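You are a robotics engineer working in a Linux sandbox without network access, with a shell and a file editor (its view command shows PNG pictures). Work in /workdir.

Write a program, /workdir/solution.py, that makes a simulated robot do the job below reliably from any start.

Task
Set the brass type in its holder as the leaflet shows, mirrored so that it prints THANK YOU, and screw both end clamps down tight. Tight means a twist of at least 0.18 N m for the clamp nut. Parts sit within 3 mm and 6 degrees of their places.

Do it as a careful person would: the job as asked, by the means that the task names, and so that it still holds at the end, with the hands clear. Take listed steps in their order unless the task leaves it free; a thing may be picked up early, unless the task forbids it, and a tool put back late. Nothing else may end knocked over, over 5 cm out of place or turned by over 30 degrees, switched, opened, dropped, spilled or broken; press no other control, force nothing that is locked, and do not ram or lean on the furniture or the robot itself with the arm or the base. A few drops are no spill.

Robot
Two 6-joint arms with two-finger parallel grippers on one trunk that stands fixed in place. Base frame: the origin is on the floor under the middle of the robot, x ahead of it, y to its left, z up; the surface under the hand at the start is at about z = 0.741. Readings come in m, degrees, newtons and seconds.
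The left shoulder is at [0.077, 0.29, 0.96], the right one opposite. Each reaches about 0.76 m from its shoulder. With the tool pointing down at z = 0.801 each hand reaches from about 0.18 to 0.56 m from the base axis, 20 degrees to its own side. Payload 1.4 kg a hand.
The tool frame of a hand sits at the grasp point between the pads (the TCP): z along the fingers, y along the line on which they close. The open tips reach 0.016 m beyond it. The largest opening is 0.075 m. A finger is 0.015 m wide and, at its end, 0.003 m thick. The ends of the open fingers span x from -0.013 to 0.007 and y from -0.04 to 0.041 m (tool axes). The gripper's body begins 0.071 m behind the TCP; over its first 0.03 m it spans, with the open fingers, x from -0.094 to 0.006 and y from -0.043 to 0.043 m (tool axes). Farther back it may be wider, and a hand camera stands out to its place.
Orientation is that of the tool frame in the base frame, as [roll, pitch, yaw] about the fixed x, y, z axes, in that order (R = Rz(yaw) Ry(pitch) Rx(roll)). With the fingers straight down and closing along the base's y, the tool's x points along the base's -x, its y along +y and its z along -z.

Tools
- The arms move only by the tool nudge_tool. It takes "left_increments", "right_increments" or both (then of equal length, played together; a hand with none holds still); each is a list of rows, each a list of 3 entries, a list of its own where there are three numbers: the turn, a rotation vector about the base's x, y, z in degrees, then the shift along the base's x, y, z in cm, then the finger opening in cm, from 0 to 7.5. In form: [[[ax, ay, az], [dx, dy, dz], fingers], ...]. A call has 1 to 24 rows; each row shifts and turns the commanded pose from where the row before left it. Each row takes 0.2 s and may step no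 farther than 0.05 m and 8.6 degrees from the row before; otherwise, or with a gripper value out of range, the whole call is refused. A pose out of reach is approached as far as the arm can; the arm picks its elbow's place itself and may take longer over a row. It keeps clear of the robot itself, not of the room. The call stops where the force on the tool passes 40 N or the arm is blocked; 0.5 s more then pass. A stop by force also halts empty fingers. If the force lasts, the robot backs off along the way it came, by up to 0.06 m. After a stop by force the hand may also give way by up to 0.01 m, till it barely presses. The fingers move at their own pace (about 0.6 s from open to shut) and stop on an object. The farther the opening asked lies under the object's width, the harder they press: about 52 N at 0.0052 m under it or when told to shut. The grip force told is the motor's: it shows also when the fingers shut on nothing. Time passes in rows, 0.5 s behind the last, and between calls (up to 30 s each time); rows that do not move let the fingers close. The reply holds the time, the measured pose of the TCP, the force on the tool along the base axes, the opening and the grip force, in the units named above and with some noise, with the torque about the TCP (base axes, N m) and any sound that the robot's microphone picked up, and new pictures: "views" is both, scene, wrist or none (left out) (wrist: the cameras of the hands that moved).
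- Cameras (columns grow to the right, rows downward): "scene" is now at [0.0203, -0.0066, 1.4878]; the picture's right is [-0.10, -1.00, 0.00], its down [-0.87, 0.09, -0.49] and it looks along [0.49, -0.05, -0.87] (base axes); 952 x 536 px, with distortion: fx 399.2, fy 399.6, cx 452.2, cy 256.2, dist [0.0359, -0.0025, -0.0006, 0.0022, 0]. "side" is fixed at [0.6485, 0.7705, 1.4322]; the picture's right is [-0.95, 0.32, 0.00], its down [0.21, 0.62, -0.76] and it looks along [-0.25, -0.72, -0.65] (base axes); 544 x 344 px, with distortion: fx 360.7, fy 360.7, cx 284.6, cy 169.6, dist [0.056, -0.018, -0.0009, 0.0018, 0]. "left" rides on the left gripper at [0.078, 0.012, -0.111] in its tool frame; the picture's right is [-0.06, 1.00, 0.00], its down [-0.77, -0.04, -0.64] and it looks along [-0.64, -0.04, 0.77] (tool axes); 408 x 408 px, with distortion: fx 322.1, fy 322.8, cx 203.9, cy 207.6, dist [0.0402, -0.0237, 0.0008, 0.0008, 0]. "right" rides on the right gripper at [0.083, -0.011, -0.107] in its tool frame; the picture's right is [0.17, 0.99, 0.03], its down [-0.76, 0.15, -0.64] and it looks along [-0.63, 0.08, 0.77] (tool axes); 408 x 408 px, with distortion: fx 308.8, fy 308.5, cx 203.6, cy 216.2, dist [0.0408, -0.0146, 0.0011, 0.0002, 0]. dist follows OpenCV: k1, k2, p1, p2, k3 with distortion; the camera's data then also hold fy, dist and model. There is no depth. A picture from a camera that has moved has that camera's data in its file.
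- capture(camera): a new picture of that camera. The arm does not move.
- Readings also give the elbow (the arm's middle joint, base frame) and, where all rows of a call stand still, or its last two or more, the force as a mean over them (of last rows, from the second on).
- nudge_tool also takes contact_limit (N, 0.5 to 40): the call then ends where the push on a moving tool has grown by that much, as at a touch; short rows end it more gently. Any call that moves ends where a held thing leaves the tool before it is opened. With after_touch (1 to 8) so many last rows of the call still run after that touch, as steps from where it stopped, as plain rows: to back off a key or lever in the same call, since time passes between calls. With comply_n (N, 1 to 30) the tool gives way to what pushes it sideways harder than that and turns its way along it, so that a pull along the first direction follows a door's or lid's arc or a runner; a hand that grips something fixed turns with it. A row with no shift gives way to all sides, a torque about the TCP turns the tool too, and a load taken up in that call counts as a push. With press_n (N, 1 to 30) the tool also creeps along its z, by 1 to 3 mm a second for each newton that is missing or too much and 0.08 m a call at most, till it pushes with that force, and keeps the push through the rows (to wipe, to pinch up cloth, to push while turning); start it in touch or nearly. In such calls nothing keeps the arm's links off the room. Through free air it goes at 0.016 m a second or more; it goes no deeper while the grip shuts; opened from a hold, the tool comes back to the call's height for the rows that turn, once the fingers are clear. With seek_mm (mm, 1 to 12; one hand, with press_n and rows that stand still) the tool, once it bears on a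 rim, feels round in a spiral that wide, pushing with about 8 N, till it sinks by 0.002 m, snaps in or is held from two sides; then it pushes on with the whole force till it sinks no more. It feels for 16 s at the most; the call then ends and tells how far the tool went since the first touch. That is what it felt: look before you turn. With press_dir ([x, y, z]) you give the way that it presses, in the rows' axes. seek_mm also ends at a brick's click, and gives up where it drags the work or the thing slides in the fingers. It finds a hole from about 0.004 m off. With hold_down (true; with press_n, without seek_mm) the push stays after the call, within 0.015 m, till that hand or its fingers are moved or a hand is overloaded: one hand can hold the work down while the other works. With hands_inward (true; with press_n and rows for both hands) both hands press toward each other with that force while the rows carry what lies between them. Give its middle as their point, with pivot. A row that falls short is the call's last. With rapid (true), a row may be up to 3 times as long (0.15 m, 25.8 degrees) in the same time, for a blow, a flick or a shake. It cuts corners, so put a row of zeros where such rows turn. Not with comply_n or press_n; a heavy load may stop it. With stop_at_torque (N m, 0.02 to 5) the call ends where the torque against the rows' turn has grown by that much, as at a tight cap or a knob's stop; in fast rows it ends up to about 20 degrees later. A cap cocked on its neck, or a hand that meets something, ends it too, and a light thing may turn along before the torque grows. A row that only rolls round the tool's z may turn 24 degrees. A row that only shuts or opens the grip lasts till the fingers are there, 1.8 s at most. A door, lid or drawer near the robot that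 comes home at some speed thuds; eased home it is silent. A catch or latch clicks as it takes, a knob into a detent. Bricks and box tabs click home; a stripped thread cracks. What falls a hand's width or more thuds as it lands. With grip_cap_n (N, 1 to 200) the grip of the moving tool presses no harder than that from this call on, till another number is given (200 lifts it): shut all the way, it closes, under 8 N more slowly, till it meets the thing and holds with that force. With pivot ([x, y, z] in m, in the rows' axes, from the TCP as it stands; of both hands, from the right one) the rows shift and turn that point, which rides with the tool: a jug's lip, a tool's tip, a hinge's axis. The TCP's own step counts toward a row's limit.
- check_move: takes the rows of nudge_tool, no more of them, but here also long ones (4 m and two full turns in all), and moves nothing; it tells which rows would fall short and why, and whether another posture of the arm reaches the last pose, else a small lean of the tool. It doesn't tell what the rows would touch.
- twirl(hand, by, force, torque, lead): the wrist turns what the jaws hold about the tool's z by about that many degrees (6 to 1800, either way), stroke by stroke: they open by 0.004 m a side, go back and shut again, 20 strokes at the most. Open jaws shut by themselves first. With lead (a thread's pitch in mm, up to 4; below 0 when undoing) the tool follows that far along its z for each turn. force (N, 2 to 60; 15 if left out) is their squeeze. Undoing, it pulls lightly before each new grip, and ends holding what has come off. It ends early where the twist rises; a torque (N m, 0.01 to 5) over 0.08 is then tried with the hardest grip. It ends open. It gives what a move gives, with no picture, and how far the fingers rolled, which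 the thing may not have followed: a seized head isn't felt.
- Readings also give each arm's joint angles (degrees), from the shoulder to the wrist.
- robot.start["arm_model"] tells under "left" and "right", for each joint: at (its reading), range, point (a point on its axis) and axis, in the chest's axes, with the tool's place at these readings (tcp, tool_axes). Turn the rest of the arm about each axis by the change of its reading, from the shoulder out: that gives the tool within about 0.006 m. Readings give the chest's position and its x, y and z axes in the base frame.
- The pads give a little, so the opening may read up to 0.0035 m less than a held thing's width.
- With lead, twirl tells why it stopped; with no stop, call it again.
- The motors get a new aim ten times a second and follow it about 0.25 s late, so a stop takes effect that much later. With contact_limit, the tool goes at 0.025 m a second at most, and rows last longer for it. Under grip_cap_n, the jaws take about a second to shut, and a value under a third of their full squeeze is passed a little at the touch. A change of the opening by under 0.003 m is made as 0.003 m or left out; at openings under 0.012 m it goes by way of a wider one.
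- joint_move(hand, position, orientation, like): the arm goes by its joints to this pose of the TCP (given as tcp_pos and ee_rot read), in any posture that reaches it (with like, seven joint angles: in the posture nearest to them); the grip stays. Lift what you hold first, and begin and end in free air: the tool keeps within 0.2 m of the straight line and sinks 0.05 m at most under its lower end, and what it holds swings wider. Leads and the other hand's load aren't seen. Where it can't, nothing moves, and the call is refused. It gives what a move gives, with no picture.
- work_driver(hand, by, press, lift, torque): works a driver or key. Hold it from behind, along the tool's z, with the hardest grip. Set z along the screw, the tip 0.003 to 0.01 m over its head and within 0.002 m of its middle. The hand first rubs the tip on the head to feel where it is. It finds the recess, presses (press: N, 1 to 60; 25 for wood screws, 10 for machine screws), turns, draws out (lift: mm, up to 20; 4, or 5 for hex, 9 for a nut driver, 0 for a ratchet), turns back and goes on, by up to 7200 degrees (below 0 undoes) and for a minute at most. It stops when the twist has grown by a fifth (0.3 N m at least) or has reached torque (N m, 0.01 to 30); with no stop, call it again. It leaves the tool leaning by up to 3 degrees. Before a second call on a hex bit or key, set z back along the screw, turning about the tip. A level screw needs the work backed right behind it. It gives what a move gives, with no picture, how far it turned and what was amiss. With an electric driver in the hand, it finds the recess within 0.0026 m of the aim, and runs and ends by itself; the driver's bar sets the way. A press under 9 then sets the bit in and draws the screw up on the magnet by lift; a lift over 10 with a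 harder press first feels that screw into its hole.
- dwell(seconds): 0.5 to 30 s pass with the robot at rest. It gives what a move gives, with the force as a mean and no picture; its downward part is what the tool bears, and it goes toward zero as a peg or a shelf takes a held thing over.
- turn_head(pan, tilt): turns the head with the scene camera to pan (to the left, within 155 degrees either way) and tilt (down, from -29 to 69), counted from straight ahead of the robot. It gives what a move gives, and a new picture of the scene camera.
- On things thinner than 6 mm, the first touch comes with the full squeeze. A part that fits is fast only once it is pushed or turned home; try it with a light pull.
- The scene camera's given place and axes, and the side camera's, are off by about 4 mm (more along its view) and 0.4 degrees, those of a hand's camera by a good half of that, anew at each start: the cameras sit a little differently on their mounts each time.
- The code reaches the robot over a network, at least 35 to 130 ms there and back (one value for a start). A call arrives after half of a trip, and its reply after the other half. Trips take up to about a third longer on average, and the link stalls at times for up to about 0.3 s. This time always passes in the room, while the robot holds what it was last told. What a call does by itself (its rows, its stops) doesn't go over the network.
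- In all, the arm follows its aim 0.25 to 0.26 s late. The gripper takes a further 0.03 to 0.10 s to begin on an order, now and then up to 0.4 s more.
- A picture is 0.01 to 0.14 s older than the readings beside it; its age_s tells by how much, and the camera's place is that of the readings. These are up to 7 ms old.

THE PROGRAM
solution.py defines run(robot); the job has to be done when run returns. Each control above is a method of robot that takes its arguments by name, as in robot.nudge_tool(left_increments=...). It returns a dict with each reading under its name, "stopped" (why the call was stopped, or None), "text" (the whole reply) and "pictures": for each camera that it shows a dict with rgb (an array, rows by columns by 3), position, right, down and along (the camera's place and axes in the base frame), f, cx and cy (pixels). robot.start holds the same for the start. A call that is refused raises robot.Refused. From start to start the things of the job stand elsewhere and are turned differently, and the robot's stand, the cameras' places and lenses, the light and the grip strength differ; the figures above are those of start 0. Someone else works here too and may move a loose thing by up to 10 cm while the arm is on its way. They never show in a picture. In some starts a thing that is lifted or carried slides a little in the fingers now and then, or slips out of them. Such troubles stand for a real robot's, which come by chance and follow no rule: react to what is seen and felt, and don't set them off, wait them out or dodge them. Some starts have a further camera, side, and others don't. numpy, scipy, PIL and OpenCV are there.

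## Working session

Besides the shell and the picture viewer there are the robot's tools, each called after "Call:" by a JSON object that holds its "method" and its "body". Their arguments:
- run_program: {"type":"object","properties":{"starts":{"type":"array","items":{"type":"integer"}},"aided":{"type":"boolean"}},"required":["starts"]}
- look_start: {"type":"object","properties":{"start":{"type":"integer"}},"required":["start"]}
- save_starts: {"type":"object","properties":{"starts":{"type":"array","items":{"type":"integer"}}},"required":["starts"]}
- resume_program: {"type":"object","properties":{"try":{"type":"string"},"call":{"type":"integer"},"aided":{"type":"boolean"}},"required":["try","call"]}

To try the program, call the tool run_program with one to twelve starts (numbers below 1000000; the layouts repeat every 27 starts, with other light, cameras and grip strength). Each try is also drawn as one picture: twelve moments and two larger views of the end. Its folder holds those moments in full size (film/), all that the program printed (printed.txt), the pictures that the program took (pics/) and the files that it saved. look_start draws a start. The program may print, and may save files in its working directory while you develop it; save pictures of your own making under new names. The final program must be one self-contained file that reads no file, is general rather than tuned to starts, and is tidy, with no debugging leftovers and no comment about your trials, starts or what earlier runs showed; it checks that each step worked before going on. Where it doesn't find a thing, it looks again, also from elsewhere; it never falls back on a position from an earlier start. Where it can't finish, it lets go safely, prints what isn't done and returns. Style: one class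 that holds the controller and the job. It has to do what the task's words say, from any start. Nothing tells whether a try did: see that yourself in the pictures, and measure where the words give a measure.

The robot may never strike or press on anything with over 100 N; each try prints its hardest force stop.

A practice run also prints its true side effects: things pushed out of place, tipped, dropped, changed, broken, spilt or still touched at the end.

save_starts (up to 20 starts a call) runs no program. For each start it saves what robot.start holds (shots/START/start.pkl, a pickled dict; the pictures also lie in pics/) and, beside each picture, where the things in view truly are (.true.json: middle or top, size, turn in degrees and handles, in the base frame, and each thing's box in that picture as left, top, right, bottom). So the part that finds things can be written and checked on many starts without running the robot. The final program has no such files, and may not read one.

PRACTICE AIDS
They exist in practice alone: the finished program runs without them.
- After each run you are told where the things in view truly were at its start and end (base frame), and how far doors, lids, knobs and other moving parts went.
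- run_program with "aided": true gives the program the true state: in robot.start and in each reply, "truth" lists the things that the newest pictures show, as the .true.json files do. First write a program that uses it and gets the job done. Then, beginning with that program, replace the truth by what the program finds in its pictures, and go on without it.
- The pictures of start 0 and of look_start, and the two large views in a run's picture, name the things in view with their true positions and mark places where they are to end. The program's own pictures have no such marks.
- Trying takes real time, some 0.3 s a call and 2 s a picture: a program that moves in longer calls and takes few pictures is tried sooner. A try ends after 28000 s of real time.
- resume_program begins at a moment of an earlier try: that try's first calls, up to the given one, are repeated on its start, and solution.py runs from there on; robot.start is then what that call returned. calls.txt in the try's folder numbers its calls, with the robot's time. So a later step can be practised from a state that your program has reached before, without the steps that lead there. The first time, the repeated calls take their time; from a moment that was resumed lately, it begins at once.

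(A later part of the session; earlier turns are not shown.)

View /tmp/m.png

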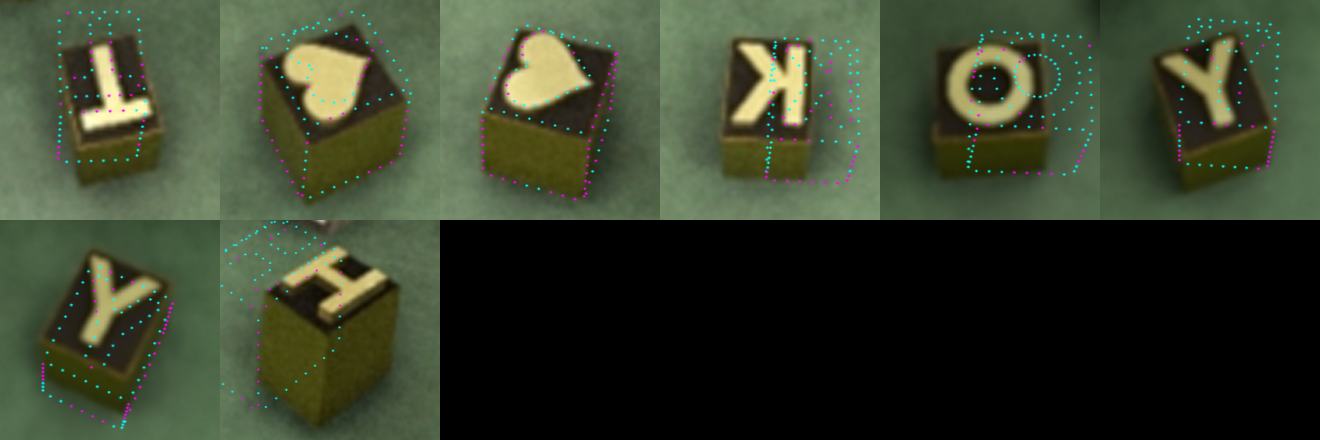

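```bash
cd /workdir && ls -la . src dev && wc -l src/*
```

```text
.:
total 112
drwxr-xr-x  8 agent agent  4096 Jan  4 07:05 .
drwxr-xr-x 22 root  root   4096 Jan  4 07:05 ..
drwxr-xr-x  2 agent agent  4096 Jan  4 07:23 dev
drwxr-xr-x  2 agent agent  4096 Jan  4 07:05 pics
drwxr-xr-x 21 agent agent  4096 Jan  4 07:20 runs
drwxr-xr-x 32 agent agent  4096 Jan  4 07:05 shots
-rw-r--r--  1 agent agent 79074 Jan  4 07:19 solution.py
drwxr-xr-x  2 agent agent  4096 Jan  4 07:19 src
drwxr-xr-x  3 agent agent  4096 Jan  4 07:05 start0

dev:
total 12928
drwxr-xr-x 2 agent agent    4096 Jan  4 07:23 .
drwxr-xr-x 8 agent agent    4096 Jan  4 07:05 ..
-rw-r--r-- 1 agent agent     575 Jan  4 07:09 build.py
-rw-r--r-- 1 agent agent    2218 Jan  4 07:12 core.py
-rw-r--r-- 1 agent agent    2511 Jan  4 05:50 e1.py
-rw-r--r-- 1 agent agent    1319 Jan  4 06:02 e2.py
-rw-r--r-- 1 agent agent     508 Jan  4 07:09 e3.py
-rw-r--r-- 1 agent agent     670 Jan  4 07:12 e4.py
-rw-r--r-- 1 agent agent    2313 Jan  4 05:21 exp_arm.py
-rw-r--r-- 1 agent agent    1896 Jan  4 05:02 exp_head.py
-rw-r--r-- 1 agent agent   12229 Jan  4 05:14 finger.pkl
-rw-r--r-- 1 agent agent    3591 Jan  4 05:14 fit_finger.py
-rw-r--r-- 1 agent agent    4939 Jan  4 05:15 fit_holder.py
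-rw-r--r-- 1 agent agent    5065 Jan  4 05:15 lib.py
-rw-r--r-- 1 agent agent    3379 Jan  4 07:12 logger.py
-rw-r--r-- 1 agent agent 6408833 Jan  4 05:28 meas.pkl
-rw-r--r-- 1 agent agent 6670504 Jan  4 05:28 meas2.pkl
-rw-r--r-- 1 agent agent     785 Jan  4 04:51 mont.py
-rw-r--r-- 1 agent agent    1246 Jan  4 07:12 show.py
-rw-r--r-- 1 agent agent    2981 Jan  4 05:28 t_armfit.py
-rw-r--r-- 1 agent agent    3073 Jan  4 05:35 t_armfit2.py
-rw-r--r-- 1 agent agent    3047 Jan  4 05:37 t_armfit3.py
-rw-r--r-- 1 agent agent    3349 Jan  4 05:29 t_dims.py
-rw-r--r-- 1 agent agent     954 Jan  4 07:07 t_hand.py
-rw-r--r-- 1 agent agent    1715 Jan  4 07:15 t_hold.py
-rw-r--r-- 1 agent agent    2287 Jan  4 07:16 t_hold2.py
-rw-r--r-- 1 agent agent     602 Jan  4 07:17 t_hold3.py
-rw-r--r-- 1 agent agent    2637 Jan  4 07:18 t_hold4.py
-rw-r--r-- 1 agent agent    2904 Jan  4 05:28 t_meas.py
-rw-r--r-- 1 agent agent    1984 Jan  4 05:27 t_parts.py
-rw-r--r-- 1 agent agent    1694 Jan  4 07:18 t_plan.py
-rw-r--r-- 1 agent agent     903 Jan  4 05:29 t_play.py
-rw-r--r-- 1 agent agent    1105 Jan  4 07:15 t_prof.py
-rw-r--r-- 1 agent agent     776 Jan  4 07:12 t_refit.py
-rw-r--r-- 1 agent agent     809 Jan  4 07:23 t_replay.py
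-rw-r--r-- 1 agent agent    1185 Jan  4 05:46 t_scene.py

src:
total 116
drwxr-xr-x 2 agent agent  4096 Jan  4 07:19 .
drwxr-xr-x 8 agent agent  4096 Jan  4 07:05 ..
-rw-r--r-- 1 agent agent  3770 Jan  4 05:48 10_geometry.py
-rw-r--r-- 1 agent agent  7501 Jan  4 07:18 20_shapes.py
-rw-r--r-- 1 agent agent  4217 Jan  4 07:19 25_grasp.py
-rw-r--r-- 1 agent agent 13338 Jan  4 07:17 30_vision.py
-rw-r--r-- 1 agent agent  4770 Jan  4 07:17 35_bench.py
-rw-r--r-- 1 agent agent  8294 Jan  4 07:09 40_arm.py
-rw-r--r-- 1 agent agent  1467 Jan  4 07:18 50_settings.py
-rw-r--r-- 1 agent agent  4210 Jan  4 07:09 60_control.py
-rw-r--r-- 1 agent agent  6721 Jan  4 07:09 62_move.py
-rw-r--r-- 1 agent agent 10362 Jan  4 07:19 64_look.py
-rw-r--r-- 1 agent agent  4385 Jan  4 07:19 66_plan.py
-rw-r--r-- 1 agent agent  6561 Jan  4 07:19 68_job.py
-rw-r--r-- 1 agent agent    47 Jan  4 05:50 90_run.py
  124 src/10_geometry.py
  131 src/20_shapes.py
   86 src/25_grasp.py
  237 src/30_vision.py
   91 src/35_bench.py
  179 src/40_arm.py
   28 src/50_settings.py
   83 src/60_control.py
  118 src/62_move.py
  181 src/64_look.py
   62 src/66_plan.py
  133 src/68_job.py
    4 src/90_run.py
 1457 total
```

```bash
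cd /workdir && cat src/00* src/10_geometry* src/20_shapes* 2>/dev/null
```

```text
"""Sets the brass type of THANK YOU in its holder and screws both end clamps down.

Lengths are in metres and angles in radians; a pose is a 4 x 4 matrix. The holder's frame has
x along the row to the right, y away from the red stripe and z up from the top of the plate.
A part's frame stands on its foot and is parallel to the holder's once the part is in place.
"""
import itertools
from types import SimpleNamespace as Record

import cv2
import numpy as np
from scipy.ndimage import gaussian_filter1d
from scipy.spatial import ConvexHull
from scipy.spatial.transform import Rotation

MM = 0.001
DEG = np.pi / 180
EX, EY, EZ = np.eye(3)


# ---------------------------------------------------------------- geometry

def rotation(vector):
    return cv2.Rodrigues(np.asarray(vector, float))[0]


def rotation_vector(matrix):
    skew = (matrix - matrix.T)[[2, 0, 1], [1, 2, 0]] / 2
    if np.trace(matrix) < -0.9:
        return Rotation.from_matrix(matrix).as_rotvec()
    return skew / np.sinc(np.arctan2(np.linalg.norm(skew), (np.trace(matrix) - 1) / 2) / np.pi)


def pose(position=(0, 0, 0), axes=np.eye(3)):
    result = np.eye(4)
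    result[:3, :3] = axes
    result[:3, 3] = position
    return result


def upright(position, yaw):
    return pose(position, rotation(yaw * EZ))


def inverse(frame):
    return pose(-frame[:3, 3] @ frame[:3, :3], frame[:3, :3].T)


def apply(frame, points):
    return np.asarray(points) @ frame[:3, :3].T + frame[:3, 3]


def screw(vector):
    """The pose for three shifts followed by a rotation vector."""
    return pose(vector[:3], rotation(vector[3:]))


def between(first, second):
    """The shift and turn that lead from the first pose to the second, in the first one's axes."""
    step = inverse(first) @ second
    return np.r_[step[:3, 3], rotation_vector(step[:3, :3])]


def shifted(frame, shift):
    return pose(frame[:3, 3] + shift, frame[:3, :3])


def turned(frame, vector, pivot):
    turn = rotation(vector)
    return pose(pivot + turn @ (frame[:3, 3] - pivot), turn @ frame[:3, :3])


def wrap(angle, period=2 * np.pi):
    return (angle + period / 2) % period - period / 2


def yaw_of(frame):
    return np.arctan2(frame[1, 0] - frame[0, 1], frame[0, 0] + frame[1, 1])


def tilt_of(frame):
    return np.arccos(np.clip(frame[2, 2], -1, 1))


def unit(vectors):
    return vectors / np.maximum(np.linalg.norm(vectors, axis=-1, keepdims=True), 1e-12)


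def tool_axes(heading, lean):
    """Fingers down with the camera looking along heading, then leant forward about their closing line."""
    return rotation(heading * EZ) @ rotation(-lean * EY) @ np.diag([-1.0, 1.0, -1.0])


def corners(xs, ys, zs):
    return np.array(list(itertools.product(xs, ys, zs)), float)


def solid(points):
    """The bounding planes of the convex hull of the points."""
    return np.unique(ConvexHull(points).equations.round(9), axis=0)


def clearance(points, planes):
    return (points @ planes[:, :3].T + planes[:, 3]).max(-1)


def hidden(eye, points, planes, margin):
    """Whether the lines from the eye to the points pass through a solid grown by the margin."""
    start = planes[:, :3] @ eye + planes[:, 3] - margin
    end = points @ planes[:, :3].T + planes[:, 3] - margin
    cross = start / np.where(np.abs(start - end) < 1e-12, 1e-12, start - end)
    enter = np.where(start > 0, np.where(end > 0, 2, cross), 0).max(-1)
    leave = np.where((start <= 0) & (end > 0), cross, 1).min(-1)
    return enter < leave


def arc(x, y, radius, first=0, last=345, count=24):
    angles = np.linspace(first, last, count) * DEG
    return [(x + radius * np.cos(a), y + radius * np.sin(a)) for a in angles]


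def rectangle(left, right, near, far):
    return [(left, near), (right, near), (right, far), (left, far)]


# ---------------------------------------------------------------- the parts, the holder and the hand

ROW = ("T", "H", "A", "N", "K", "heart", "Y", "O", "U")
TYPE_WIDTH = {name: width * MM for name, width in zip(ROW, (15.5, 17.0, 18.2, 17.6, 16.5, 21.0, 17.6, 18.9, 17.1))}
TYPE_DEPTH, TYPE_BODY, TYPE_HEIGHT = 21.0 * MM, 21.1 * MM, 22.6 * MM
REVERSIBLE = ("H", "N", "O")
# Outlines of the mirrored faces in mm, with the raised metal to the left of the line.
GLYPHS = {
    "T": [[(6.6, 8.2), (-6.6, 8.2), (-6.6, 4.4), (-1.9, 4.4), (-1.9, -8.2), (1.9, -8.2), (1.9, 4.4), (6.6, 4.4)]],
    "H": [[(-7.2, -8.2), (-3.4, -8.2), (-3.4, -1.9), (3.4, -1.9), (3.4, -8.2), (7.2, -8.2), (7.2, 8.2),
           (3.4, 8.2), (3.4, 1.9), (-3.4, 1.9), (-3.4, 8.2), (-7.2, 8.2)]],
    "A": [[(1.9, 8.2), (-1.9, 8.2), (-7.8, -8.2), (-3.9, -8.2), (-2.6, -4.4), (2.6, -4.4), (3.9, -8.2), (7.8, -8.2)],
          [(0, 2.9), (1.5, -1.3), (-1.5, -1.3)]],
    "N": [[(-7.3, -8.2), (-3.5, -8.2), (3.5, 2.2), (3.5, -8.2), (7.3, -8.2), (7.3, 8.2), (3.5, 8.2),
           (-3.5, -2.2), (-3.5, 8.2), (-7.3, 8.2)]],
    "K": [[(2.8, 8.2), (2.8, 1.8), (-2.4, 8.2), (-7, 8.2), (-1.3, 1.2), (-7, -8.2), (-2.7, -8.2), (1.6, -0.9),
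           (2.8, -2.2), (2.8, -8.2), (6.6, -8.2), (6.6, 8.2)]],
    "heart": [[(0, -8.2)] + arc(4.5, 3.1, 4.7, -42, 163, 9) + arc(-4.5, 3.1, 4.7, 17, 222, 9)[1:]],
    "Y": [[(-1.9, -1.5), (-1.9, -8.2), (1.9, -8.2), (1.9, -1.5), (7.7, 8.2), (3.4, 8.2), (0, 2.2), (-3.4, 8.2),
           (-7.7, 8.2)]],
    "O": [arc(0, 0, 8.2), arc(0, 0, 4.3)[::-1]],
    "U": [[(-3.5, 8.2), (-7.3, 8.2)] + arc(0, -0.9, 7.3, 180, 360, 10) + [(7.3, 8.2), (3.5, 8.2)]
          + arc(0, -0.9, 3.5, 360, 180, 7)],
}
CLAMP_NOSE, CLAMP_TAIL, CLAMP_WIDTH, CLAMP_HEIGHT, CLAMP_HOLE = 37.7 * MM, 12.9 * MM, 20.7 * MM, 10.8 * MM, 3.6 * MM
CLAMP_MIDDLE = (CLAMP_TAIL - CLAMP_NOSE) / 2
NUT_RADIUS, NUT_HEIGHT, NUT_HOLE = 12.7 * MM, 12 * MM, 3.0 * MM
PLATE_END, PLATE_SIDE, PLATE_THICKNESS = 144.2 * MM, 31.35 * MM, 10.8 * MM
RAIL_END, RAIL_INSIDE, RAIL_OUTSIDE, RAIL_HEIGHT = 93.2 * MM, 11.7 * MM, 15.9 * MM, 8.8 * MM
STRIPE_END, STRIPE_INSIDE, STRIPE_HEIGHT = 29.9 * MM, 23.9 * MM, 1.2 * MM
TAB_END, TAB_SIDE, TAB_HEIGHT = 166.8 * MM, 12.0 * MM, 3.6 * MM
STUD_PLACE, STUD_RADIUS, STUD_HEIGHT = 119.2 * MM, 3 * MM, 18.2 * MM

# One finger in the tool's frame, y counted from its gripping face: the outline that the hand camera sees.
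FINGER_OUTLINE = MM * np.array([[-43.8, 1.4, -28.8], [-6.9, -0.1, 14.4], [5.7, 0.3, 15.8], [5.8, 2.9, 14.0],
                                [5.9, 7.4, -12.2], [6.05, 26.25, -57.6]])
FINGER_PIECES = [MM * np.vstack(rings) for rings in (
    (corners((-7, 6), (0, 3), (16,)), corners((-30, 6), (0, 7.6), (-12,))),
    (corners((-30, 6), (0, 7.6), (-12,)), corners((-70, 6), (0, 27), (-58, -90))))]
PALM = MM * corners((-90, 7), (-80, 80), (-120, -62))
FINGER_SOLIDS = [[solid(piece * [1, side, 1]) for piece in FINGER_PIECES] for side in (-1, 1)]
PALM_SOLID = solid(PALM)
TIP = 16 * MM

# On leaving a face across its edge, the colour changes in any way, turns greener, darkens or brightens.
PLAIN, TINT, PALE, DARK = range(4)
EDGE_COLOUR = np.array([[0, 0, 0], [0, 0, 0], [-0.65, -0.62, -0.44], [0.58, 0.58, 0.58]])


def line_samples(start, end, spacing, look=PLAIN, weight=1.0, skip=0.5 * MM):
    """Rows of point, direction, look and weight along an edge."""
    start, end = np.asarray(start, float), np.asarray(end, float)
    length = np.linalg.norm(end - start)
    count = max(1, round((length - 2 * skip) / spacing))
    along = skip + (np.arange(count)[:, None] + 0.5) / count * (length - 2 * skip)
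    direction = (end - start) / length
    return np.c_[start + along * direction, np.tile(np.r_[direction, look, weight], (count, 1))]


def ring_samples(outline, height, spacing, look=PLAIN, weight=1.0):
    ring = np.c_[outline, np.full(len(outline), height)]
    return np.vstack([line_samples(a, b, spacing, look, weight) for a, b in zip(ring, np.roll(ring, -1, 0))])


def block(outline, low, high, spacing, top=(PLAIN, 1.0), sides=1.0, foot=1.0):
    """The edges and the solid of an upright prism."""
    edges = [ring_samples(outline, high, spacing, *top), ring_samples(outline, low, spacing, PLAIN, foot)]
    edges += [line_samples((*c, low), (*c, high), spacing, PLAIN, sides) for c in outline]
    edges = np.vstack(edges)
    return edges[edges[:, 7] > 0], solid([(*c, z) for c in outline for z in (low, high)])


def shape(blocks, extra, box):
    return Record(edges=np.vstack([edges for edges, _ in blocks] + extra), solids=[s for _, s in blocks], box=box)


def type_shape(name):
    half, deep = TYPE_WIDTH[name] / 2, TYPE_DEPTH / 2
    body = block(rectangle(-half, half, -deep, deep), 0, TYPE_BODY, 2.5 * MM, top=(PLAIN, 0.5), foot=0.7)
    face = [ring_samples(MM * np.array(ring), TYPE_HEIGHT, 2 * MM, PALE) for ring in GLYPHS[name]]
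    return shape([body], face, corners((-half, half), (-deep, deep), (0, TYPE_HEIGHT)))


def clamp_shape():
    """The clamp's frame stands under its hole; its nose points along -x."""
    outline = rectangle(-CLAMP_NOSE, CLAMP_TAIL, -CLAMP_WIDTH / 2, CLAMP_WIDTH / 2)
    hole = ring_samples(arc(0, 0, CLAMP_HOLE, 0, 330, 12), CLAMP_HEIGHT, 3 * MM, DARK)
    return shape([block(outline, 0, CLAMP_HEIGHT, 2.5 * MM)], [hole],
                 corners((-CLAMP_NOSE, CLAMP_TAIL), (-CLAMP_WIDTH / 2, CLAMP_WIDTH / 2), (0, CLAMP_HEIGHT)))


def nut_shape():
    hole = ring_samples(arc(0, 0, NUT_HOLE, 0, 330, 12), NUT_HEIGHT, 3 * MM, DARK)
    body = block(arc(0, 0, NUT_RADIUS, 0, 350, 36), 0, NUT_HEIGHT, 3 * MM, sides=0, foot=0)
    return shape([body], [hole], corners((-NUT_RADIUS, NUT_RADIUS), (-NUT_RADIUS, NUT_RADIUS), (0, NUT_HEIGHT)))


def holder_shape():
    """The plate's sides mirror the green bench, so its top stands out by its tint all round."""
    spacing, floor = 4 * MM, -PLATE_THICKNESS
    plate = rectangle(-PLATE_END, PLATE_END, -PLATE_SIDE, PLATE_SIDE)
    blocks = [block(plate, floor, 0, spacing, top=(TINT, 1.0), sides=0, foot=0)]
    for side in (-1, 1):
        rail = rectangle(-RAIL_END, RAIL_END, *sorted((side * RAIL_INSIDE, side * RAIL_OUTSIDE)))
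        tab = rectangle(*sorted((side * (PLATE_END - 5 * MM), side * TAB_END)), -TAB_SIDE, TAB_SIDE)
        blocks += [block(rail, 0, RAIL_HEIGHT, 9 * MM, top=(PLAIN, 0.4), sides=0, foot=0),
                   block(tab, floor, floor + TAB_HEIGHT, spacing, top=(PLAIN, 0.6), sides=0, foot=0)]
    stripe = ring_samples(rectangle(-STRIPE_END, STRIPE_END, -PLATE_SIDE, -STRIPE_INSIDE), STRIPE_HEIGHT, 2 * MM, TINT)
    return shape(blocks, [stripe[stripe[:, 1] > MM - PLATE_SIDE]], None)


def finger_shape(opening):
    edges = []
    for side in (-1, 1):
        chain = (FINGER_OUTLINE + opening / 2 * EY) * [1, side, 1]
        chain[0] += 0.25 * (chain[1] - chain[0])
        chain[-1] += 0.2 * (chain[-2] - chain[-1])
        edges += [line_samples(a, b, 3 * MM) for a, b in zip(chain, chain[1:])]
    return Record(edges=np.vstack(edges), solids=[])


def hand_solids(tool, opening):
    """The fingers and the palm as pairs of pose and solid."""
    return [(tool, PALM_SOLID)] + [(tool @ pose(side * opening / 2 * EY), piece)
                                   for side, pieces in zip((-1, 1), FINGER_SOLIDS) for piece in pieces]


SHAPES = {**{name: type_shape(name) for name in ROW}, "clamp": clamp_shape(), "nut": nut_shape()}
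HOLDER = holder_shape()
PLATE = Record(edges=HOLDER.edges[HOLDER.edges[:, 6] == TINT], solids=HOLDER.solids)
```

```bash
cd /workdir && cat src/25_grasp.py src/30_vision.py src/35_bench.py
```

```text
# ---------------------------------------------------------------- grasps and the room that they need

HEADINGS = np.arange(24) * 15 * DEG
LEANS = np.array([5, 15, 22, 29, 36, 42, 47, 51, 55]) * DEG
OFFSETS = np.array([0, -2, 2, -4, 4, -5.5, 5.5, -7]) * MM
# Ground plans as rows of middle x and y, half length and width, rounding and height.
PLANS = {**{name: [(0, 0, TYPE_WIDTH[name] / 2, TYPE_DEPTH / 2, 0, TYPE_HEIGHT)] for name in ROW},
         "clamp": [(CLAMP_MIDDLE, 0, CLAMP_TAIL - CLAMP_MIDDLE, CLAMP_WIDTH / 2, 0, CLAMP_HEIGHT)],
         "nut": [(0, 0, 0, 0, NUT_RADIUS, NUT_HEIGHT)],
         None: [(0, 0, 0, 0, 14 * MM, TYPE_HEIGHT)],
         "holder": [(0, 0, PLATE_END, PLATE_SIDE, 0, 0), (0, 0, TAB_END, TAB_SIDE, 0, -2 * MM),
                    *((0, side * (RAIL_INSIDE + RAIL_OUTSIDE) / 2, RAIL_END, (RAIL_OUTSIDE - RAIL_INSIDE) / 2, 0, RAIL_HEIGHT)
                      for side in (-1, 1)),
                    *((side * STUD_PLACE, 0, 0, 0, STUD_RADIUS, STUD_HEIGHT) for side in (-1, 1))]}


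def spaced(start, end, spacing):
    return np.linspace(start, end, 2 + int(np.abs(end - start).max() / spacing))


def skin(points, spacing):
    """Points all over the sides of a body that tapers from its first four corners to its last four."""
    rings = spaced(points[[0, 1, 3, 2]], points[[4, 5, 7, 6]], spacing)
    return np.vstack([spaced(a, b, spacing)[1:] for ring in rings for a, b in zip(ring, np.roll(ring, 1, 0))])


FINGER_SKIN = np.vstack([skin(FINGER_PIECES[0], 3.5 * MM), skin(FINGER_PIECES[1][[0, 1, 2, 3, 4, 6, 8, 10]], 12 * MM)])
PALM_SKIN = skin(MM * corners((-96, 7), (-48, 48), (-56, -100)), 25 * MM)
CAMERA_SKIN = skin(MM * corners((-20, 20), (-13, 13), (-20, 0)), 7 * MM)
WRIST_SKIN = skin(MM * corners((-145, 0), (-35, 35), (-135, -260)), 40 * MM)


def hand_skin(mount, *openings):
    fingers = [(FINGER_SKIN + opening / 2 * EY) * [1, side, 1] for opening in openings for side in (-1, 1)]
    return np.vstack([*fingers, PALM_SKIN, apply(inverse(mount), CAMERA_SKIN)])


def ground_plan(name, place):
    """A thing's ground plan in the base frame, with its yaw added to each row."""
    plan = np.array(PLANS[name])
    plan[:, [0, 1, 5]] = apply(place, plan[:, [0, 1, 5]])
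    return np.c_[plan, np.full(len(plan), yaw_of(place))]


def gap_to(plan, points):
    """The least distance from the points to the things of a ground plan."""
    offsets = (points[:, None, :2] - plan[:, :2]) @ [1, 1j] * np.exp(-1j * plan[:, 6])
    outside = np.abs([offsets.real, offsets.imag]) - plan[:, 2:4].T[:, None]
    aside = np.hypot(*outside.clip(0)) + outside.max(0).clip(None, 0) - plan[:, 4]
    return np.maximum(aside, points[:, 2:] - plan[:, 5]).min(initial=1)


def squared(name, heading):
    """The nearest heading at which the fingers lie flat on the part."""
    return heading if name == "nut" else heading - wrap(heading, 90 * DEG)


def span(name, heading):
    """How wide a part is between fingers of this heading."""
    return 2 * NUT_RADIUS if name == "nut" else np.ptp(SHAPES[name].box @ rotation(heading * EZ)[:, 1])


def grasp_pose(name, heading, lean, offset):
    """The tool's pose in the part's frame, with the fingertips moved forward from its middle by the offset."""
    axes, middle = tool_axes(heading, lean), 0
    if name == "clamp":
        middle = CLAMP_MIDDLE if abs(np.sin(heading)) > 0.7 else -3 * MM
    lowest = np.array([min(lean / (45 * DEG), 1) * 6 * MM, 0, TIP])
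    height = (RAIL_HEIGHT + 2.3 * MM if name in ROW else 2.8 * MM) + (6 * MM - lowest[0]) * np.sin(lean)
    return pose(middle * EX + rotation(heading * EZ) @ [offset, 0, height] - axes @ lowest, axes)


def squeezed(name, grip):
    """A part's pose in the tool's frame once the closing fingers have squared and centred it."""
    middle = apply(grip, SHAPES[name].box.mean(0))
    across = grip[1, :3] * [1, 1, 0]
    across = unit(across if name == "nut" else across * (np.abs(across) == np.abs(across).max()))
    normal = grip[:3, :3] @ across
    turn = unit(np.cross(normal, EY)) * np.arccos(np.clip(normal[1], -1, 1))
    return shifted(turned(grip, turn, middle), -middle[1] * EY)


def opening_for(name, heading):
    return span(name, heading) + 13 * MM

# ---------------------------------------------------------------- pictures

SCATTER = np.random.default_rng(0).normal(size=(60, 6)) * np.linspace(0, 1.5, 60)[:, None] ** 0.5


def make_view(picture):
    axes = Rotation.from_matrix(np.c_[picture["right"], picture["down"], picture["along"]]).as_matrix()
    focal = np.array([picture["f"], picture.get("fy", picture["f"])], float)
    return Record(image=np.asarray(picture["rgb"], np.float32), pose=pose(picture["position"], axes), focal=focal,
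                  centre=np.array([picture["cx"], picture["cy"]], float),
                  lens=np.array(picture.get("dist", np.zeros(5)), float), blockers=[])


def project(view, points):
    """Pixels of points given in the camera's frame."""
    flat = np.clip(points[..., :2] / np.maximum(points[..., 2:], 1e-3), -2, 2)
    x, y = flat[..., 0], flat[..., 1]
    k1, k2, p1, p2, k3 = view.lens
    r2 = x * x + y * y
    gain = 1 + r2 * (k1 + r2 * (k2 + r2 * k3))
    bent = np.stack([x * gain + 2 * p1 * x * y + p2 * (r2 + 2 * x * x),
                     y * gain + p1 * (r2 + 2 * y * y) + 2 * p2 * x * y], -1)
    return bent * view.focal + view.centre


def in_sight(view, points, blockers=(), margin=1.5 * MM, border=4):
    """Which of the points, given in the camera's frame, show in the picture."""
    pixels = project(view, points)
    seen = (np.abs(points[..., :2]).max(-1) < 1.6 * points[..., 2]) & (points[..., 2] > 0.02)
    seen &= ((pixels > border) & (pixels < np.array(view.image.shape[1::-1]) - 1 - border)).all(-1)
    for frame, planes in [*view.blockers, *blockers]:
        local = inverse(frame)
        seen[seen] = ~hidden(local[:3, 3], apply(local, points[seen]), planes, margin)
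    return seen


def sample(image, pixels):
    pixels = pixels.astype(np.float32)
    return cv2.remap(image, pixels[..., 0], pixels[..., 1], cv2.INTER_CUBIC, borderMode=cv2.BORDER_REPLICATE)


def flatten(view, plane, half, step, blockers=()):
    """The picture as seen square on to the xy plane of a pose in the camera's frame; rows run along y."""
    xs, ys = (np.arange(-round(h / step), round(h / step) + 1) * step for h in np.broadcast_to(half, 2))
    grid = np.stack(np.meshgrid(xs, ys, [0.0]), -1)[:, :, 0]
    points = apply(plane, grid)
    return sample(view.image, project(view, points)), in_sight(view, points, blockers, border=1), grid


def find_edges(image, pixels, normals, looks, reach):
    """For each pixel, how far along its normal the likeliest edges lie, and how far each is to be trusted."""
    offsets = np.arange(-reach - 3, reach + 3.01, 0.5)
    along = normals[:, ::-1] * [-1, 1]
    line = pixels[:, None] + offsets[:, None] * normals[:, None]
    profile = np.mean([sample(image, line + side * along[:, None]) for side in (-1.2, 0, 1.2)], 0)
    slope = 2 * gaussian_filter1d(profile, 1.3, axis=1, order=1, mode="nearest")
    strength = np.where(looks[:, None] <= TINT, np.linalg.norm(slope, axis=2),
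                        np.einsum("nkc,nc->nk", slope, EDGE_COLOUR[looks]))
    inner = strength[:, 1:-1]
    peaks = inner * (inner > strength[:, :-2]) * (inner >= strength[:, 2:]) * (np.abs(offsets[1:-1]) <= reach)
    greening = gaussian_filter1d(greenness(profile), 4, axis=1, order=1, mode="nearest")[:, 1:-1]
    trust = (1 - 4 / (peaks + 2)).clip(0) * np.where(looks[:, None] == TINT, (greening / 0.02).clip(0.15, 1), 1)
    rows, best = np.arange(len(pixels))[:, None], np.argsort(-trust, axis=1)[:, :int(1 + min(reach / 2, 6))]
    before, top, after = (strength[rows, best + k] for k in range(3))
    fine = 0.25 * (before - after) / np.minimum(before - 2 * top + after, -1e-9)
    return offsets[best + 1] + np.clip(fine, -0.5, 0.5), trust[rows, best]


def align(jacobian, offsets, trust, steps, prior, astray, blur):
    """Draws each trial step on to the edges nearest to it; gives the best step, its misses and its weights."""
    for scale in (*np.geomspace(blur, 0.8, 6), None):
        misses = offsets - (steps @ jacobian.T)[..., None]
        weights = trust / (1 + (misses / (scale or 1.0)) ** 2) ** 2
        nearest = weights.argmax(2)[..., None]
        misses, weights = (np.take_along_axis(values, nearest, 2)[..., 0] for values in (misses, weights))
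        if scale:
            pull = (weights[..., None] * jacobian).transpose(0, 2, 1) / (0.7 * scale) ** 2
            steps = steps + np.linalg.solve(pull @ jacobian + prior,
                                            pull @ misses[..., None] - prior @ (astray + steps)[..., None])[..., 0]
    best = np.argmax(weights.sum(1) - 0.3 * np.einsum("si,ij,sj->s", astray + steps, prior, astray + steps))
    return steps[best], misses[best], weights[best]


def fit_shape(view, outline, guess, spread, blockers=()):
    """Fits a shape's edges to the picture, starting from poses around its guessed one in the camera's frame.

    Spread is the covariance of the guess. The result holds the pose, the information that the picture
    gives on it, the number of edge points in sight and the share of them that were found.
    """
    prior, estimate = np.linalg.inv(spread), guess
    for reach in (None, 4, 2.5):
        eye = inverse(estimate)[:3, 3]
        seen = in_sight(view, apply(estimate, outline.edges[:, :3]), blockers)
        for planes in outline.solids:
            seen &= ~hidden(eye, outline.edges[:, :3], planes, -0.05 * MM)
        edges = outline.edges[seen]
        if len(edges) < 8:
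            return Record(pose=guess, information=np.zeros((6, 6)), count=0, share=0.0)
        points, looks = edges[:, :3], edges[:, 6].astype(int)
        pixels = project(view, apply(estimate, points))
        moves = np.stack([project(view, apply(estimate, points + 1e-5 * e)) - pixels for e in np.eye(3)], 2) / 1e-5
        normals = unit(np.einsum("nij,nj->ni", moves, edges[:, 3:6]))[:, ::-1] * [-1, 1]
        pull = np.einsum("ni,nij->nj", normals, moves)
        jacobian, steps = np.c_[pull, np.cross(points, pull)], np.zeros((1, 6))
        if reach is None:
            steps = SCATTER @ np.linalg.cholesky(spread).T
            reach = np.clip(round(3 * np.percentile(np.std(steps @ jacobian.T, 0), 80)), 4, 40)
        offsets, trust = find_edges(view.image, pixels, normals, looks, reach)
        if (looks == PALE).any():
            found = pixels[:, None] + offsets[..., None] * normals[:, None]
            gaps = np.linalg.norm(found[:, :, None] - pixels[looks == PALE], axis=3).min(2)
            trust = np.where((looks[:, None] == PALE) | (gaps > 2.5) | (len(steps) > 1), trust, trust.clip(0, 0.15))
        step, misses, weights = align(jacobian, offsets, trust * edges[:, 7:], steps, prior, between(guess, estimate),
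                                      max(reach / 4, 1.2))
        estimate = estimate @ screw(step)
    found = (np.abs(misses) < 0.9) & (weights > 0.04 * edges[:, 7])
    return Record(pose=estimate, information=(jacobian * weights[:, None]).T @ jacobian / 0.6 ** 2, count=len(edges),
                  share=float(np.average(found, weights=edges[:, 7])))


def correlate(feature, valid, template, mask):
    """Normalised correlation of a masked template with the valid part of a feature picture."""
    def slide(picture, kernel):
        return cv2.matchTemplate(picture.astype(np.float32), kernel.astype(np.float32), cv2.TM_CCORR)

    feature = (feature - feature[valid].mean()) * valid
    count = np.maximum(slide(valid, mask), 1)
    mean, level = slide(feature, mask) / count, slide(valid, template * mask) / count
    variance = np.maximum(slide(feature ** 2, mask) / count - mean ** 2, 0)
    contrast = np.maximum(slide(valid, template ** 2 * mask) / count - level ** 2, 1e-3)
    score = (slide(feature, template * mask) / count - mean * level) / np.sqrt((variance + 1e-3) * contrast)
    return score * np.clip(count / mask.sum() / 0.85, 0, 1)


def paint(rings, yaw, half, step):
    """Outlines, turned by yaw and filled, on the same grid as a flattened picture."""
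    size, fine = 2 * round(half / step) + 1, 4
    canvas = np.zeros((size * fine, size * fine), np.uint8)
    turn = rotation(yaw * EZ)[:2, :2]
    cv2.fillPoly(canvas, [np.round(16 * ((np.asarray(r) @ turn.T / step + size / 2) * fine - 0.5)).astype(np.int32)
                          for r in rings], 255, shift=4)
    return cv2.resize(canvas, (size, size), interpolation=cv2.INTER_AREA).astype(np.float32) / 255


def best_match(feature, valid, grid, templates):
    """The score, yaw and place of the best of the (yaw, template, mask) triples."""
    best = (-1.0, 0.0, np.zeros(3))
    for yaw, template, mask in templates if valid.any() else ():
        scores = correlate(feature, valid, template, mask)
        row, column = np.unravel_index(scores.argmax(), scores.shape)
        if scores[row, column] > best[0]:
            best = (float(scores[row, column]), yaw, grid[row + len(mask) // 2, column + len(mask) // 2])
    return best


def greenness(image):
    return np.log((image[..., 1] + 8).clip(1) / (image[..., 0] + 8).clip(1))


def match_type(view, foot, radius, names, yaws=np.arange(36) * 10 * DEG):
    """Scores each letter near a guessed foot pose in the camera's frame; gives name: (score, pose)."""
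    step, half = 0.8 * MM, 14.4 * MM
    image, valid, grid = flatten(view, foot @ pose(TYPE_HEIGHT * EZ), radius + half, step)
    feature = np.sqrt(image[..., :2].mean(2).clip(0) / 255) * 4
    result = {}
    for name in names:
        rings = [MM * np.array(ring) for ring in GLYPHS[name]]
        wide, deep = TYPE_WIDTH[name] / 2 - 0.3 * MM, TYPE_DEPTH / 2 - 0.8 * MM
        templates = ((yaw, cv2.GaussianBlur(paint(rings, yaw, half, step), None, 0.7),
                      paint([rectangle(-wide, wide, -deep, deep)], yaw, half, step)) for yaw in yaws)
        score, yaw, place = best_match(feature, valid, grid, templates)
        result[name] = (score, foot @ upright(place, yaw))
    return result


def match_nut(view, foot, radius):
    step, half = 0.8 * MM, 17.6 * MM
    image, valid, grid = flatten(view, foot @ pose(NUT_HEIGHT * EZ), radius + half, step)
    feature = np.log(image[..., 0].clip(0) + 15) - 1.5 * greenness(image).clip(0, None)
    ring = paint([arc(0, 0, NUT_RADIUS), arc(0, 0, NUT_HOLE)], 0, half, step)
    mask = paint([arc(0, 0, 16.5 * MM)], 0, half, step) + 4 * paint([arc(0, 0, 5 * MM)], 0, half, step)
    score, _, place = best_match(feature, valid, grid, [(0, cv2.GaussianBlur(ring, None, 0.7), mask)])
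    return score, foot @ pose(place)


def match_clamp(view, middle, radius):
    """Finds the clamp's dark outline near a guessed pose of its middle; gives the score and the middle's pose."""
    step, half = 1.2 * MM, 39.6 * MM
    top = middle @ pose(CLAMP_HEIGHT * EZ)
    image, valid, grid = flatten(view, top, radius + half, step)
    feature = -np.log(image[..., 1].clip(0) + 15) - 1.5 * greenness(image).clip(0, None)
    eye, length = inverse(top)[:3, 3], (CLAMP_NOSE + CLAMP_TAIL) / 2
    box = corners((-length, length), (-CLAMP_WIDTH / 2, CLAMP_WIDTH / 2), (-CLAMP_HEIGHT, 0))
    templates = []
    for yaw in np.arange(30) * 6 * DEG:
        points = box @ rotation(yaw * EZ).T
        shadow = (eye + (points - eye) * eye[2] / (eye[2] - points[:, 2:]))[:, :2]
        body = paint([shadow[ConvexHull(shadow).vertices]], 0, half, step)
        templates.append((yaw, body, cv2.dilate(body, np.ones((9, 9), np.uint8))))
    score, yaw, place = best_match(feature, valid, grid, templates)
    return score, middle @ upright(place, yaw)


def hole_contrast(view, clamp):
    """How much darker than its rim the picture is where a clamp of this pose would have its hole."""
    image, valid, grid = flatten(view, clamp @ pose(CLAMP_HEIGHT * EZ), 8 * MM, 0.5 * MM)
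    radius = np.linalg.norm(grid, axis=2)
    hole, rim = valid & (radius < 2.8 * MM), valid & (radius > 4.8 * MM) & (radius < 7.5 * MM)
    if hole.sum() < 30 or rim.sum() < 60:
        return None
    return float(np.log((np.median(image[rim]) + 6) / (image[hole].mean() + 6)))


ROUGH = np.diag([3 * MM, 3 * MM, 5 * MM, 3 * DEG, 3 * DEG, 6 * DEG]) ** 2


def suggestions(view, middle, radius, names):
    """Likely parts near a guessed pose of a middle in the camera's frame, as (score, name, pose), best first."""
    found = []
    letters = match_type(view, middle, radius, [name for name in names if name in ROW])
    ranking = sorted(letters, key=lambda name: -letters[name][0])
    scores = [letters[name][0] for name in ranking] + [0, 0]
    if scores[0] > 0.75 and scores[0] - scores[1] > 0.05:
        name = ranking[0]
        found += [(scores[0] + 0.1, name, letters[name][1] @ upright(0, turn))
                  for turn in ((0, 90 * DEG) if name == "O" else (0,))]
    if "nut" in names:
        score, place = match_nut(view, middle, radius)
        found.append((score, "nut", place))
    if "clamp" in names:
        score, place = match_clamp(view, middle, radius + 8 * MM)
        ways = [place @ upright(0, turn) @ pose(-CLAMP_MIDDLE * EX) for turn in (0, np.pi)]
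        holes = [hole_contrast(view, fit_shape(view, SHAPES["clamp"], way, ROUGH).pose) for way in ways]
        if None not in holes and abs(holes[0] - holes[1]) > 0.08:
            found.append((score, "clamp", ways[int(np.argmax(holes))]))
    return sorted((entry for entry in found if entry[0] > 0.65), key=lambda entry: -entry[0])


# ---------------------------------------------------------------- the bench as the head camera sees it

SLACK = np.diag(np.repeat([1.5 * MM, 0.5 * DEG], 3) ** 2)
MAP_STEP, MAP_HALF, MAP_MIDDLE = 2 * MM, (0.36, 0.66), 0.54 * EX


def bench_map(view, camera, height):
    """The picture laid on a level plane, with how unlike the bench each cell looks (0 to 1)."""
    plane = pose(MAP_MIDDLE + height * EZ)
    image, valid, grid = flatten(view, inverse(camera) @ plane, MAP_HALF, MAP_STEP)
    tint = greenness(image)
    usual = np.median(tint[valid & (tint > 0.5 * np.percentile(tint[valid], 85))])
    return Record(image=image, points=apply(plane, grid), odd=np.where(valid, np.clip(1.7 - 2 * tint / usual, 0, 1), 1),
                  light=np.median(image[valid & (tint > 0.8 * usual)], 0))


def map_cells(points):
    """The rows and columns of a bench map under the points."""
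    cells = np.round((points[..., :2] - MAP_MIDDLE[:2] + MAP_HALF) / MAP_STEP).astype(int)
    cells = np.clip(cells, 0, np.round(2 * np.array(MAP_HALF) / MAP_STEP).astype(int))
    return cells[..., 1], cells[..., 0]


def disc(radius):
    size = 2 * round(radius / MAP_STEP) + 1
    return cv2.getStructuringElement(cv2.MORPH_ELLIPSE, (size, size))


def silhouette(bench, eye, points):
    """The cells of the map that the convex hull of the points covers, seen from the eye."""
    level = bench.points[0, 0, 2]
    rows, columns = map_cells(eye + (points - eye) * (eye[2] - level) / (eye[2] - points[:, 2:]))
    cover = np.zeros(bench.odd.shape, np.uint8)
    cv2.fillConvexPoly(cover, cv2.convexHull(np.c_[columns, rows].astype(np.int32)), 1)
    return cover


def guess_holder(bench):
    """The pose of a plate that lies on the bench behind a red stripe, or None."""
    red = (greenness(bench.image) < -0.5) & (bench.image[..., 0] > 1.6 * bench.image[..., 2])
    count, labels = cv2.connectedComponents(red.astype(np.uint8))
    inside = corners(np.linspace(-1, 1, 24) * (PLATE_END - 6 * MM), np.array([-1, 0, 1]) * (PLATE_SIDE - 7 * MM), (0,))
    outside = corners(np.linspace(-1, 1, 24) * PLATE_END, np.array([-1, 1]) * (PLATE_SIDE + 16 * MM), (0,))
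    best, found = 0.55, None
    for stripe in (bench.points[labels == label] for label in range(1, count)):
        if not 30 < len(stripe) < 250:
            continue
        along = np.linalg.eigh(np.cov(stripe[:, :2].T))[1][:, 1]
        for yaw in np.arctan2(along[1], along[0]) + np.array([0, 180])[:, None].repeat(7, 1).ravel() * DEG \
                + np.tile(np.arange(-3, 4), 2) * DEG:
            guess = upright(stripe.mean(0), yaw) @ pose((PLATE_SIDE + STRIPE_INSIDE) / 2 * EY)
            score = np.subtract(*(bench.odd[map_cells(apply(guess, part))].mean() for part in (inside, outside)))
            if score > best:
                best, found = score, guess
    return found


def fit_holder(view, guess, spread, blockers):
    """Fits the holder's edges; from a rough guess, first its plate alone."""
    if np.trace(spread[:3, :3]) > (4 * MM) ** 2:
        for _ in range(2):
            rough = fit_shape(view, PLATE, guess, spread + SLACK, blockers)
            guess = rough.pose
        spread = np.linalg.inv(np.linalg.inv(spread + SLACK) + blunted(rough, 1.5 * MM, 1.5 * DEG))
    return fit_shape(view, HOLDER, guess, 2 * spread + SLACK, blockers)


def tall_things(bench, covered):
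    """The cells that big things cover, such as the leaflet and the proof card, beyond the bench's near side."""
    clear = cv2.morphologyEx((bench.odd < 0.5).astype(np.uint8) | covered, cv2.MORPH_OPEN, disc(4 * MM))
    _, labels, sizes, _ = cv2.connectedComponentsWithStats(clear)
    other = (labels != 1 + sizes[1:, cv2.CC_STAT_AREA].argmax()).astype(np.uint8)
    big = cv2.dilate(cv2.morphologyEx(other, cv2.MORPH_OPEN, disc(26 * MM)), disc(12 * MM)) & other
    return big, big & (np.cumsum(1 - other, axis=1) > 20)


def loose_things(bench, covered, big):
    """Places where something of a part's size lies that neither the known things nor the big ones account for."""
    evidence = np.where(cv2.dilate(covered | big, disc(3 * MM)), 0, bench.odd).astype(np.float32)
    evidence = cv2.morphologyEx(evidence, cv2.MORPH_OPEN, disc(4 * MM))
    density = cv2.GaussianBlur(evidence, None, 6 * MM / MAP_STEP)
    crowding, places = cv2.GaussianBlur(big.astype(np.float32), None, 14 * MM / MAP_STEP), []
    while density.max() > 0.35:
        cell = np.unravel_index(density.argmax(), density.shape)
        x, y, _ = bench.points[cell]
        if crowding[cell] < 0.2 and x > 0.2 and abs(y) < 0.6 and np.hypot(x - 0.06, abs(y) - 0.3) < 0.75:
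            places.append(bench.points[cell])
        density[np.linalg.norm(bench.points - bench.points[cell], axis=2) < 27 * MM] = 0
    return places
```

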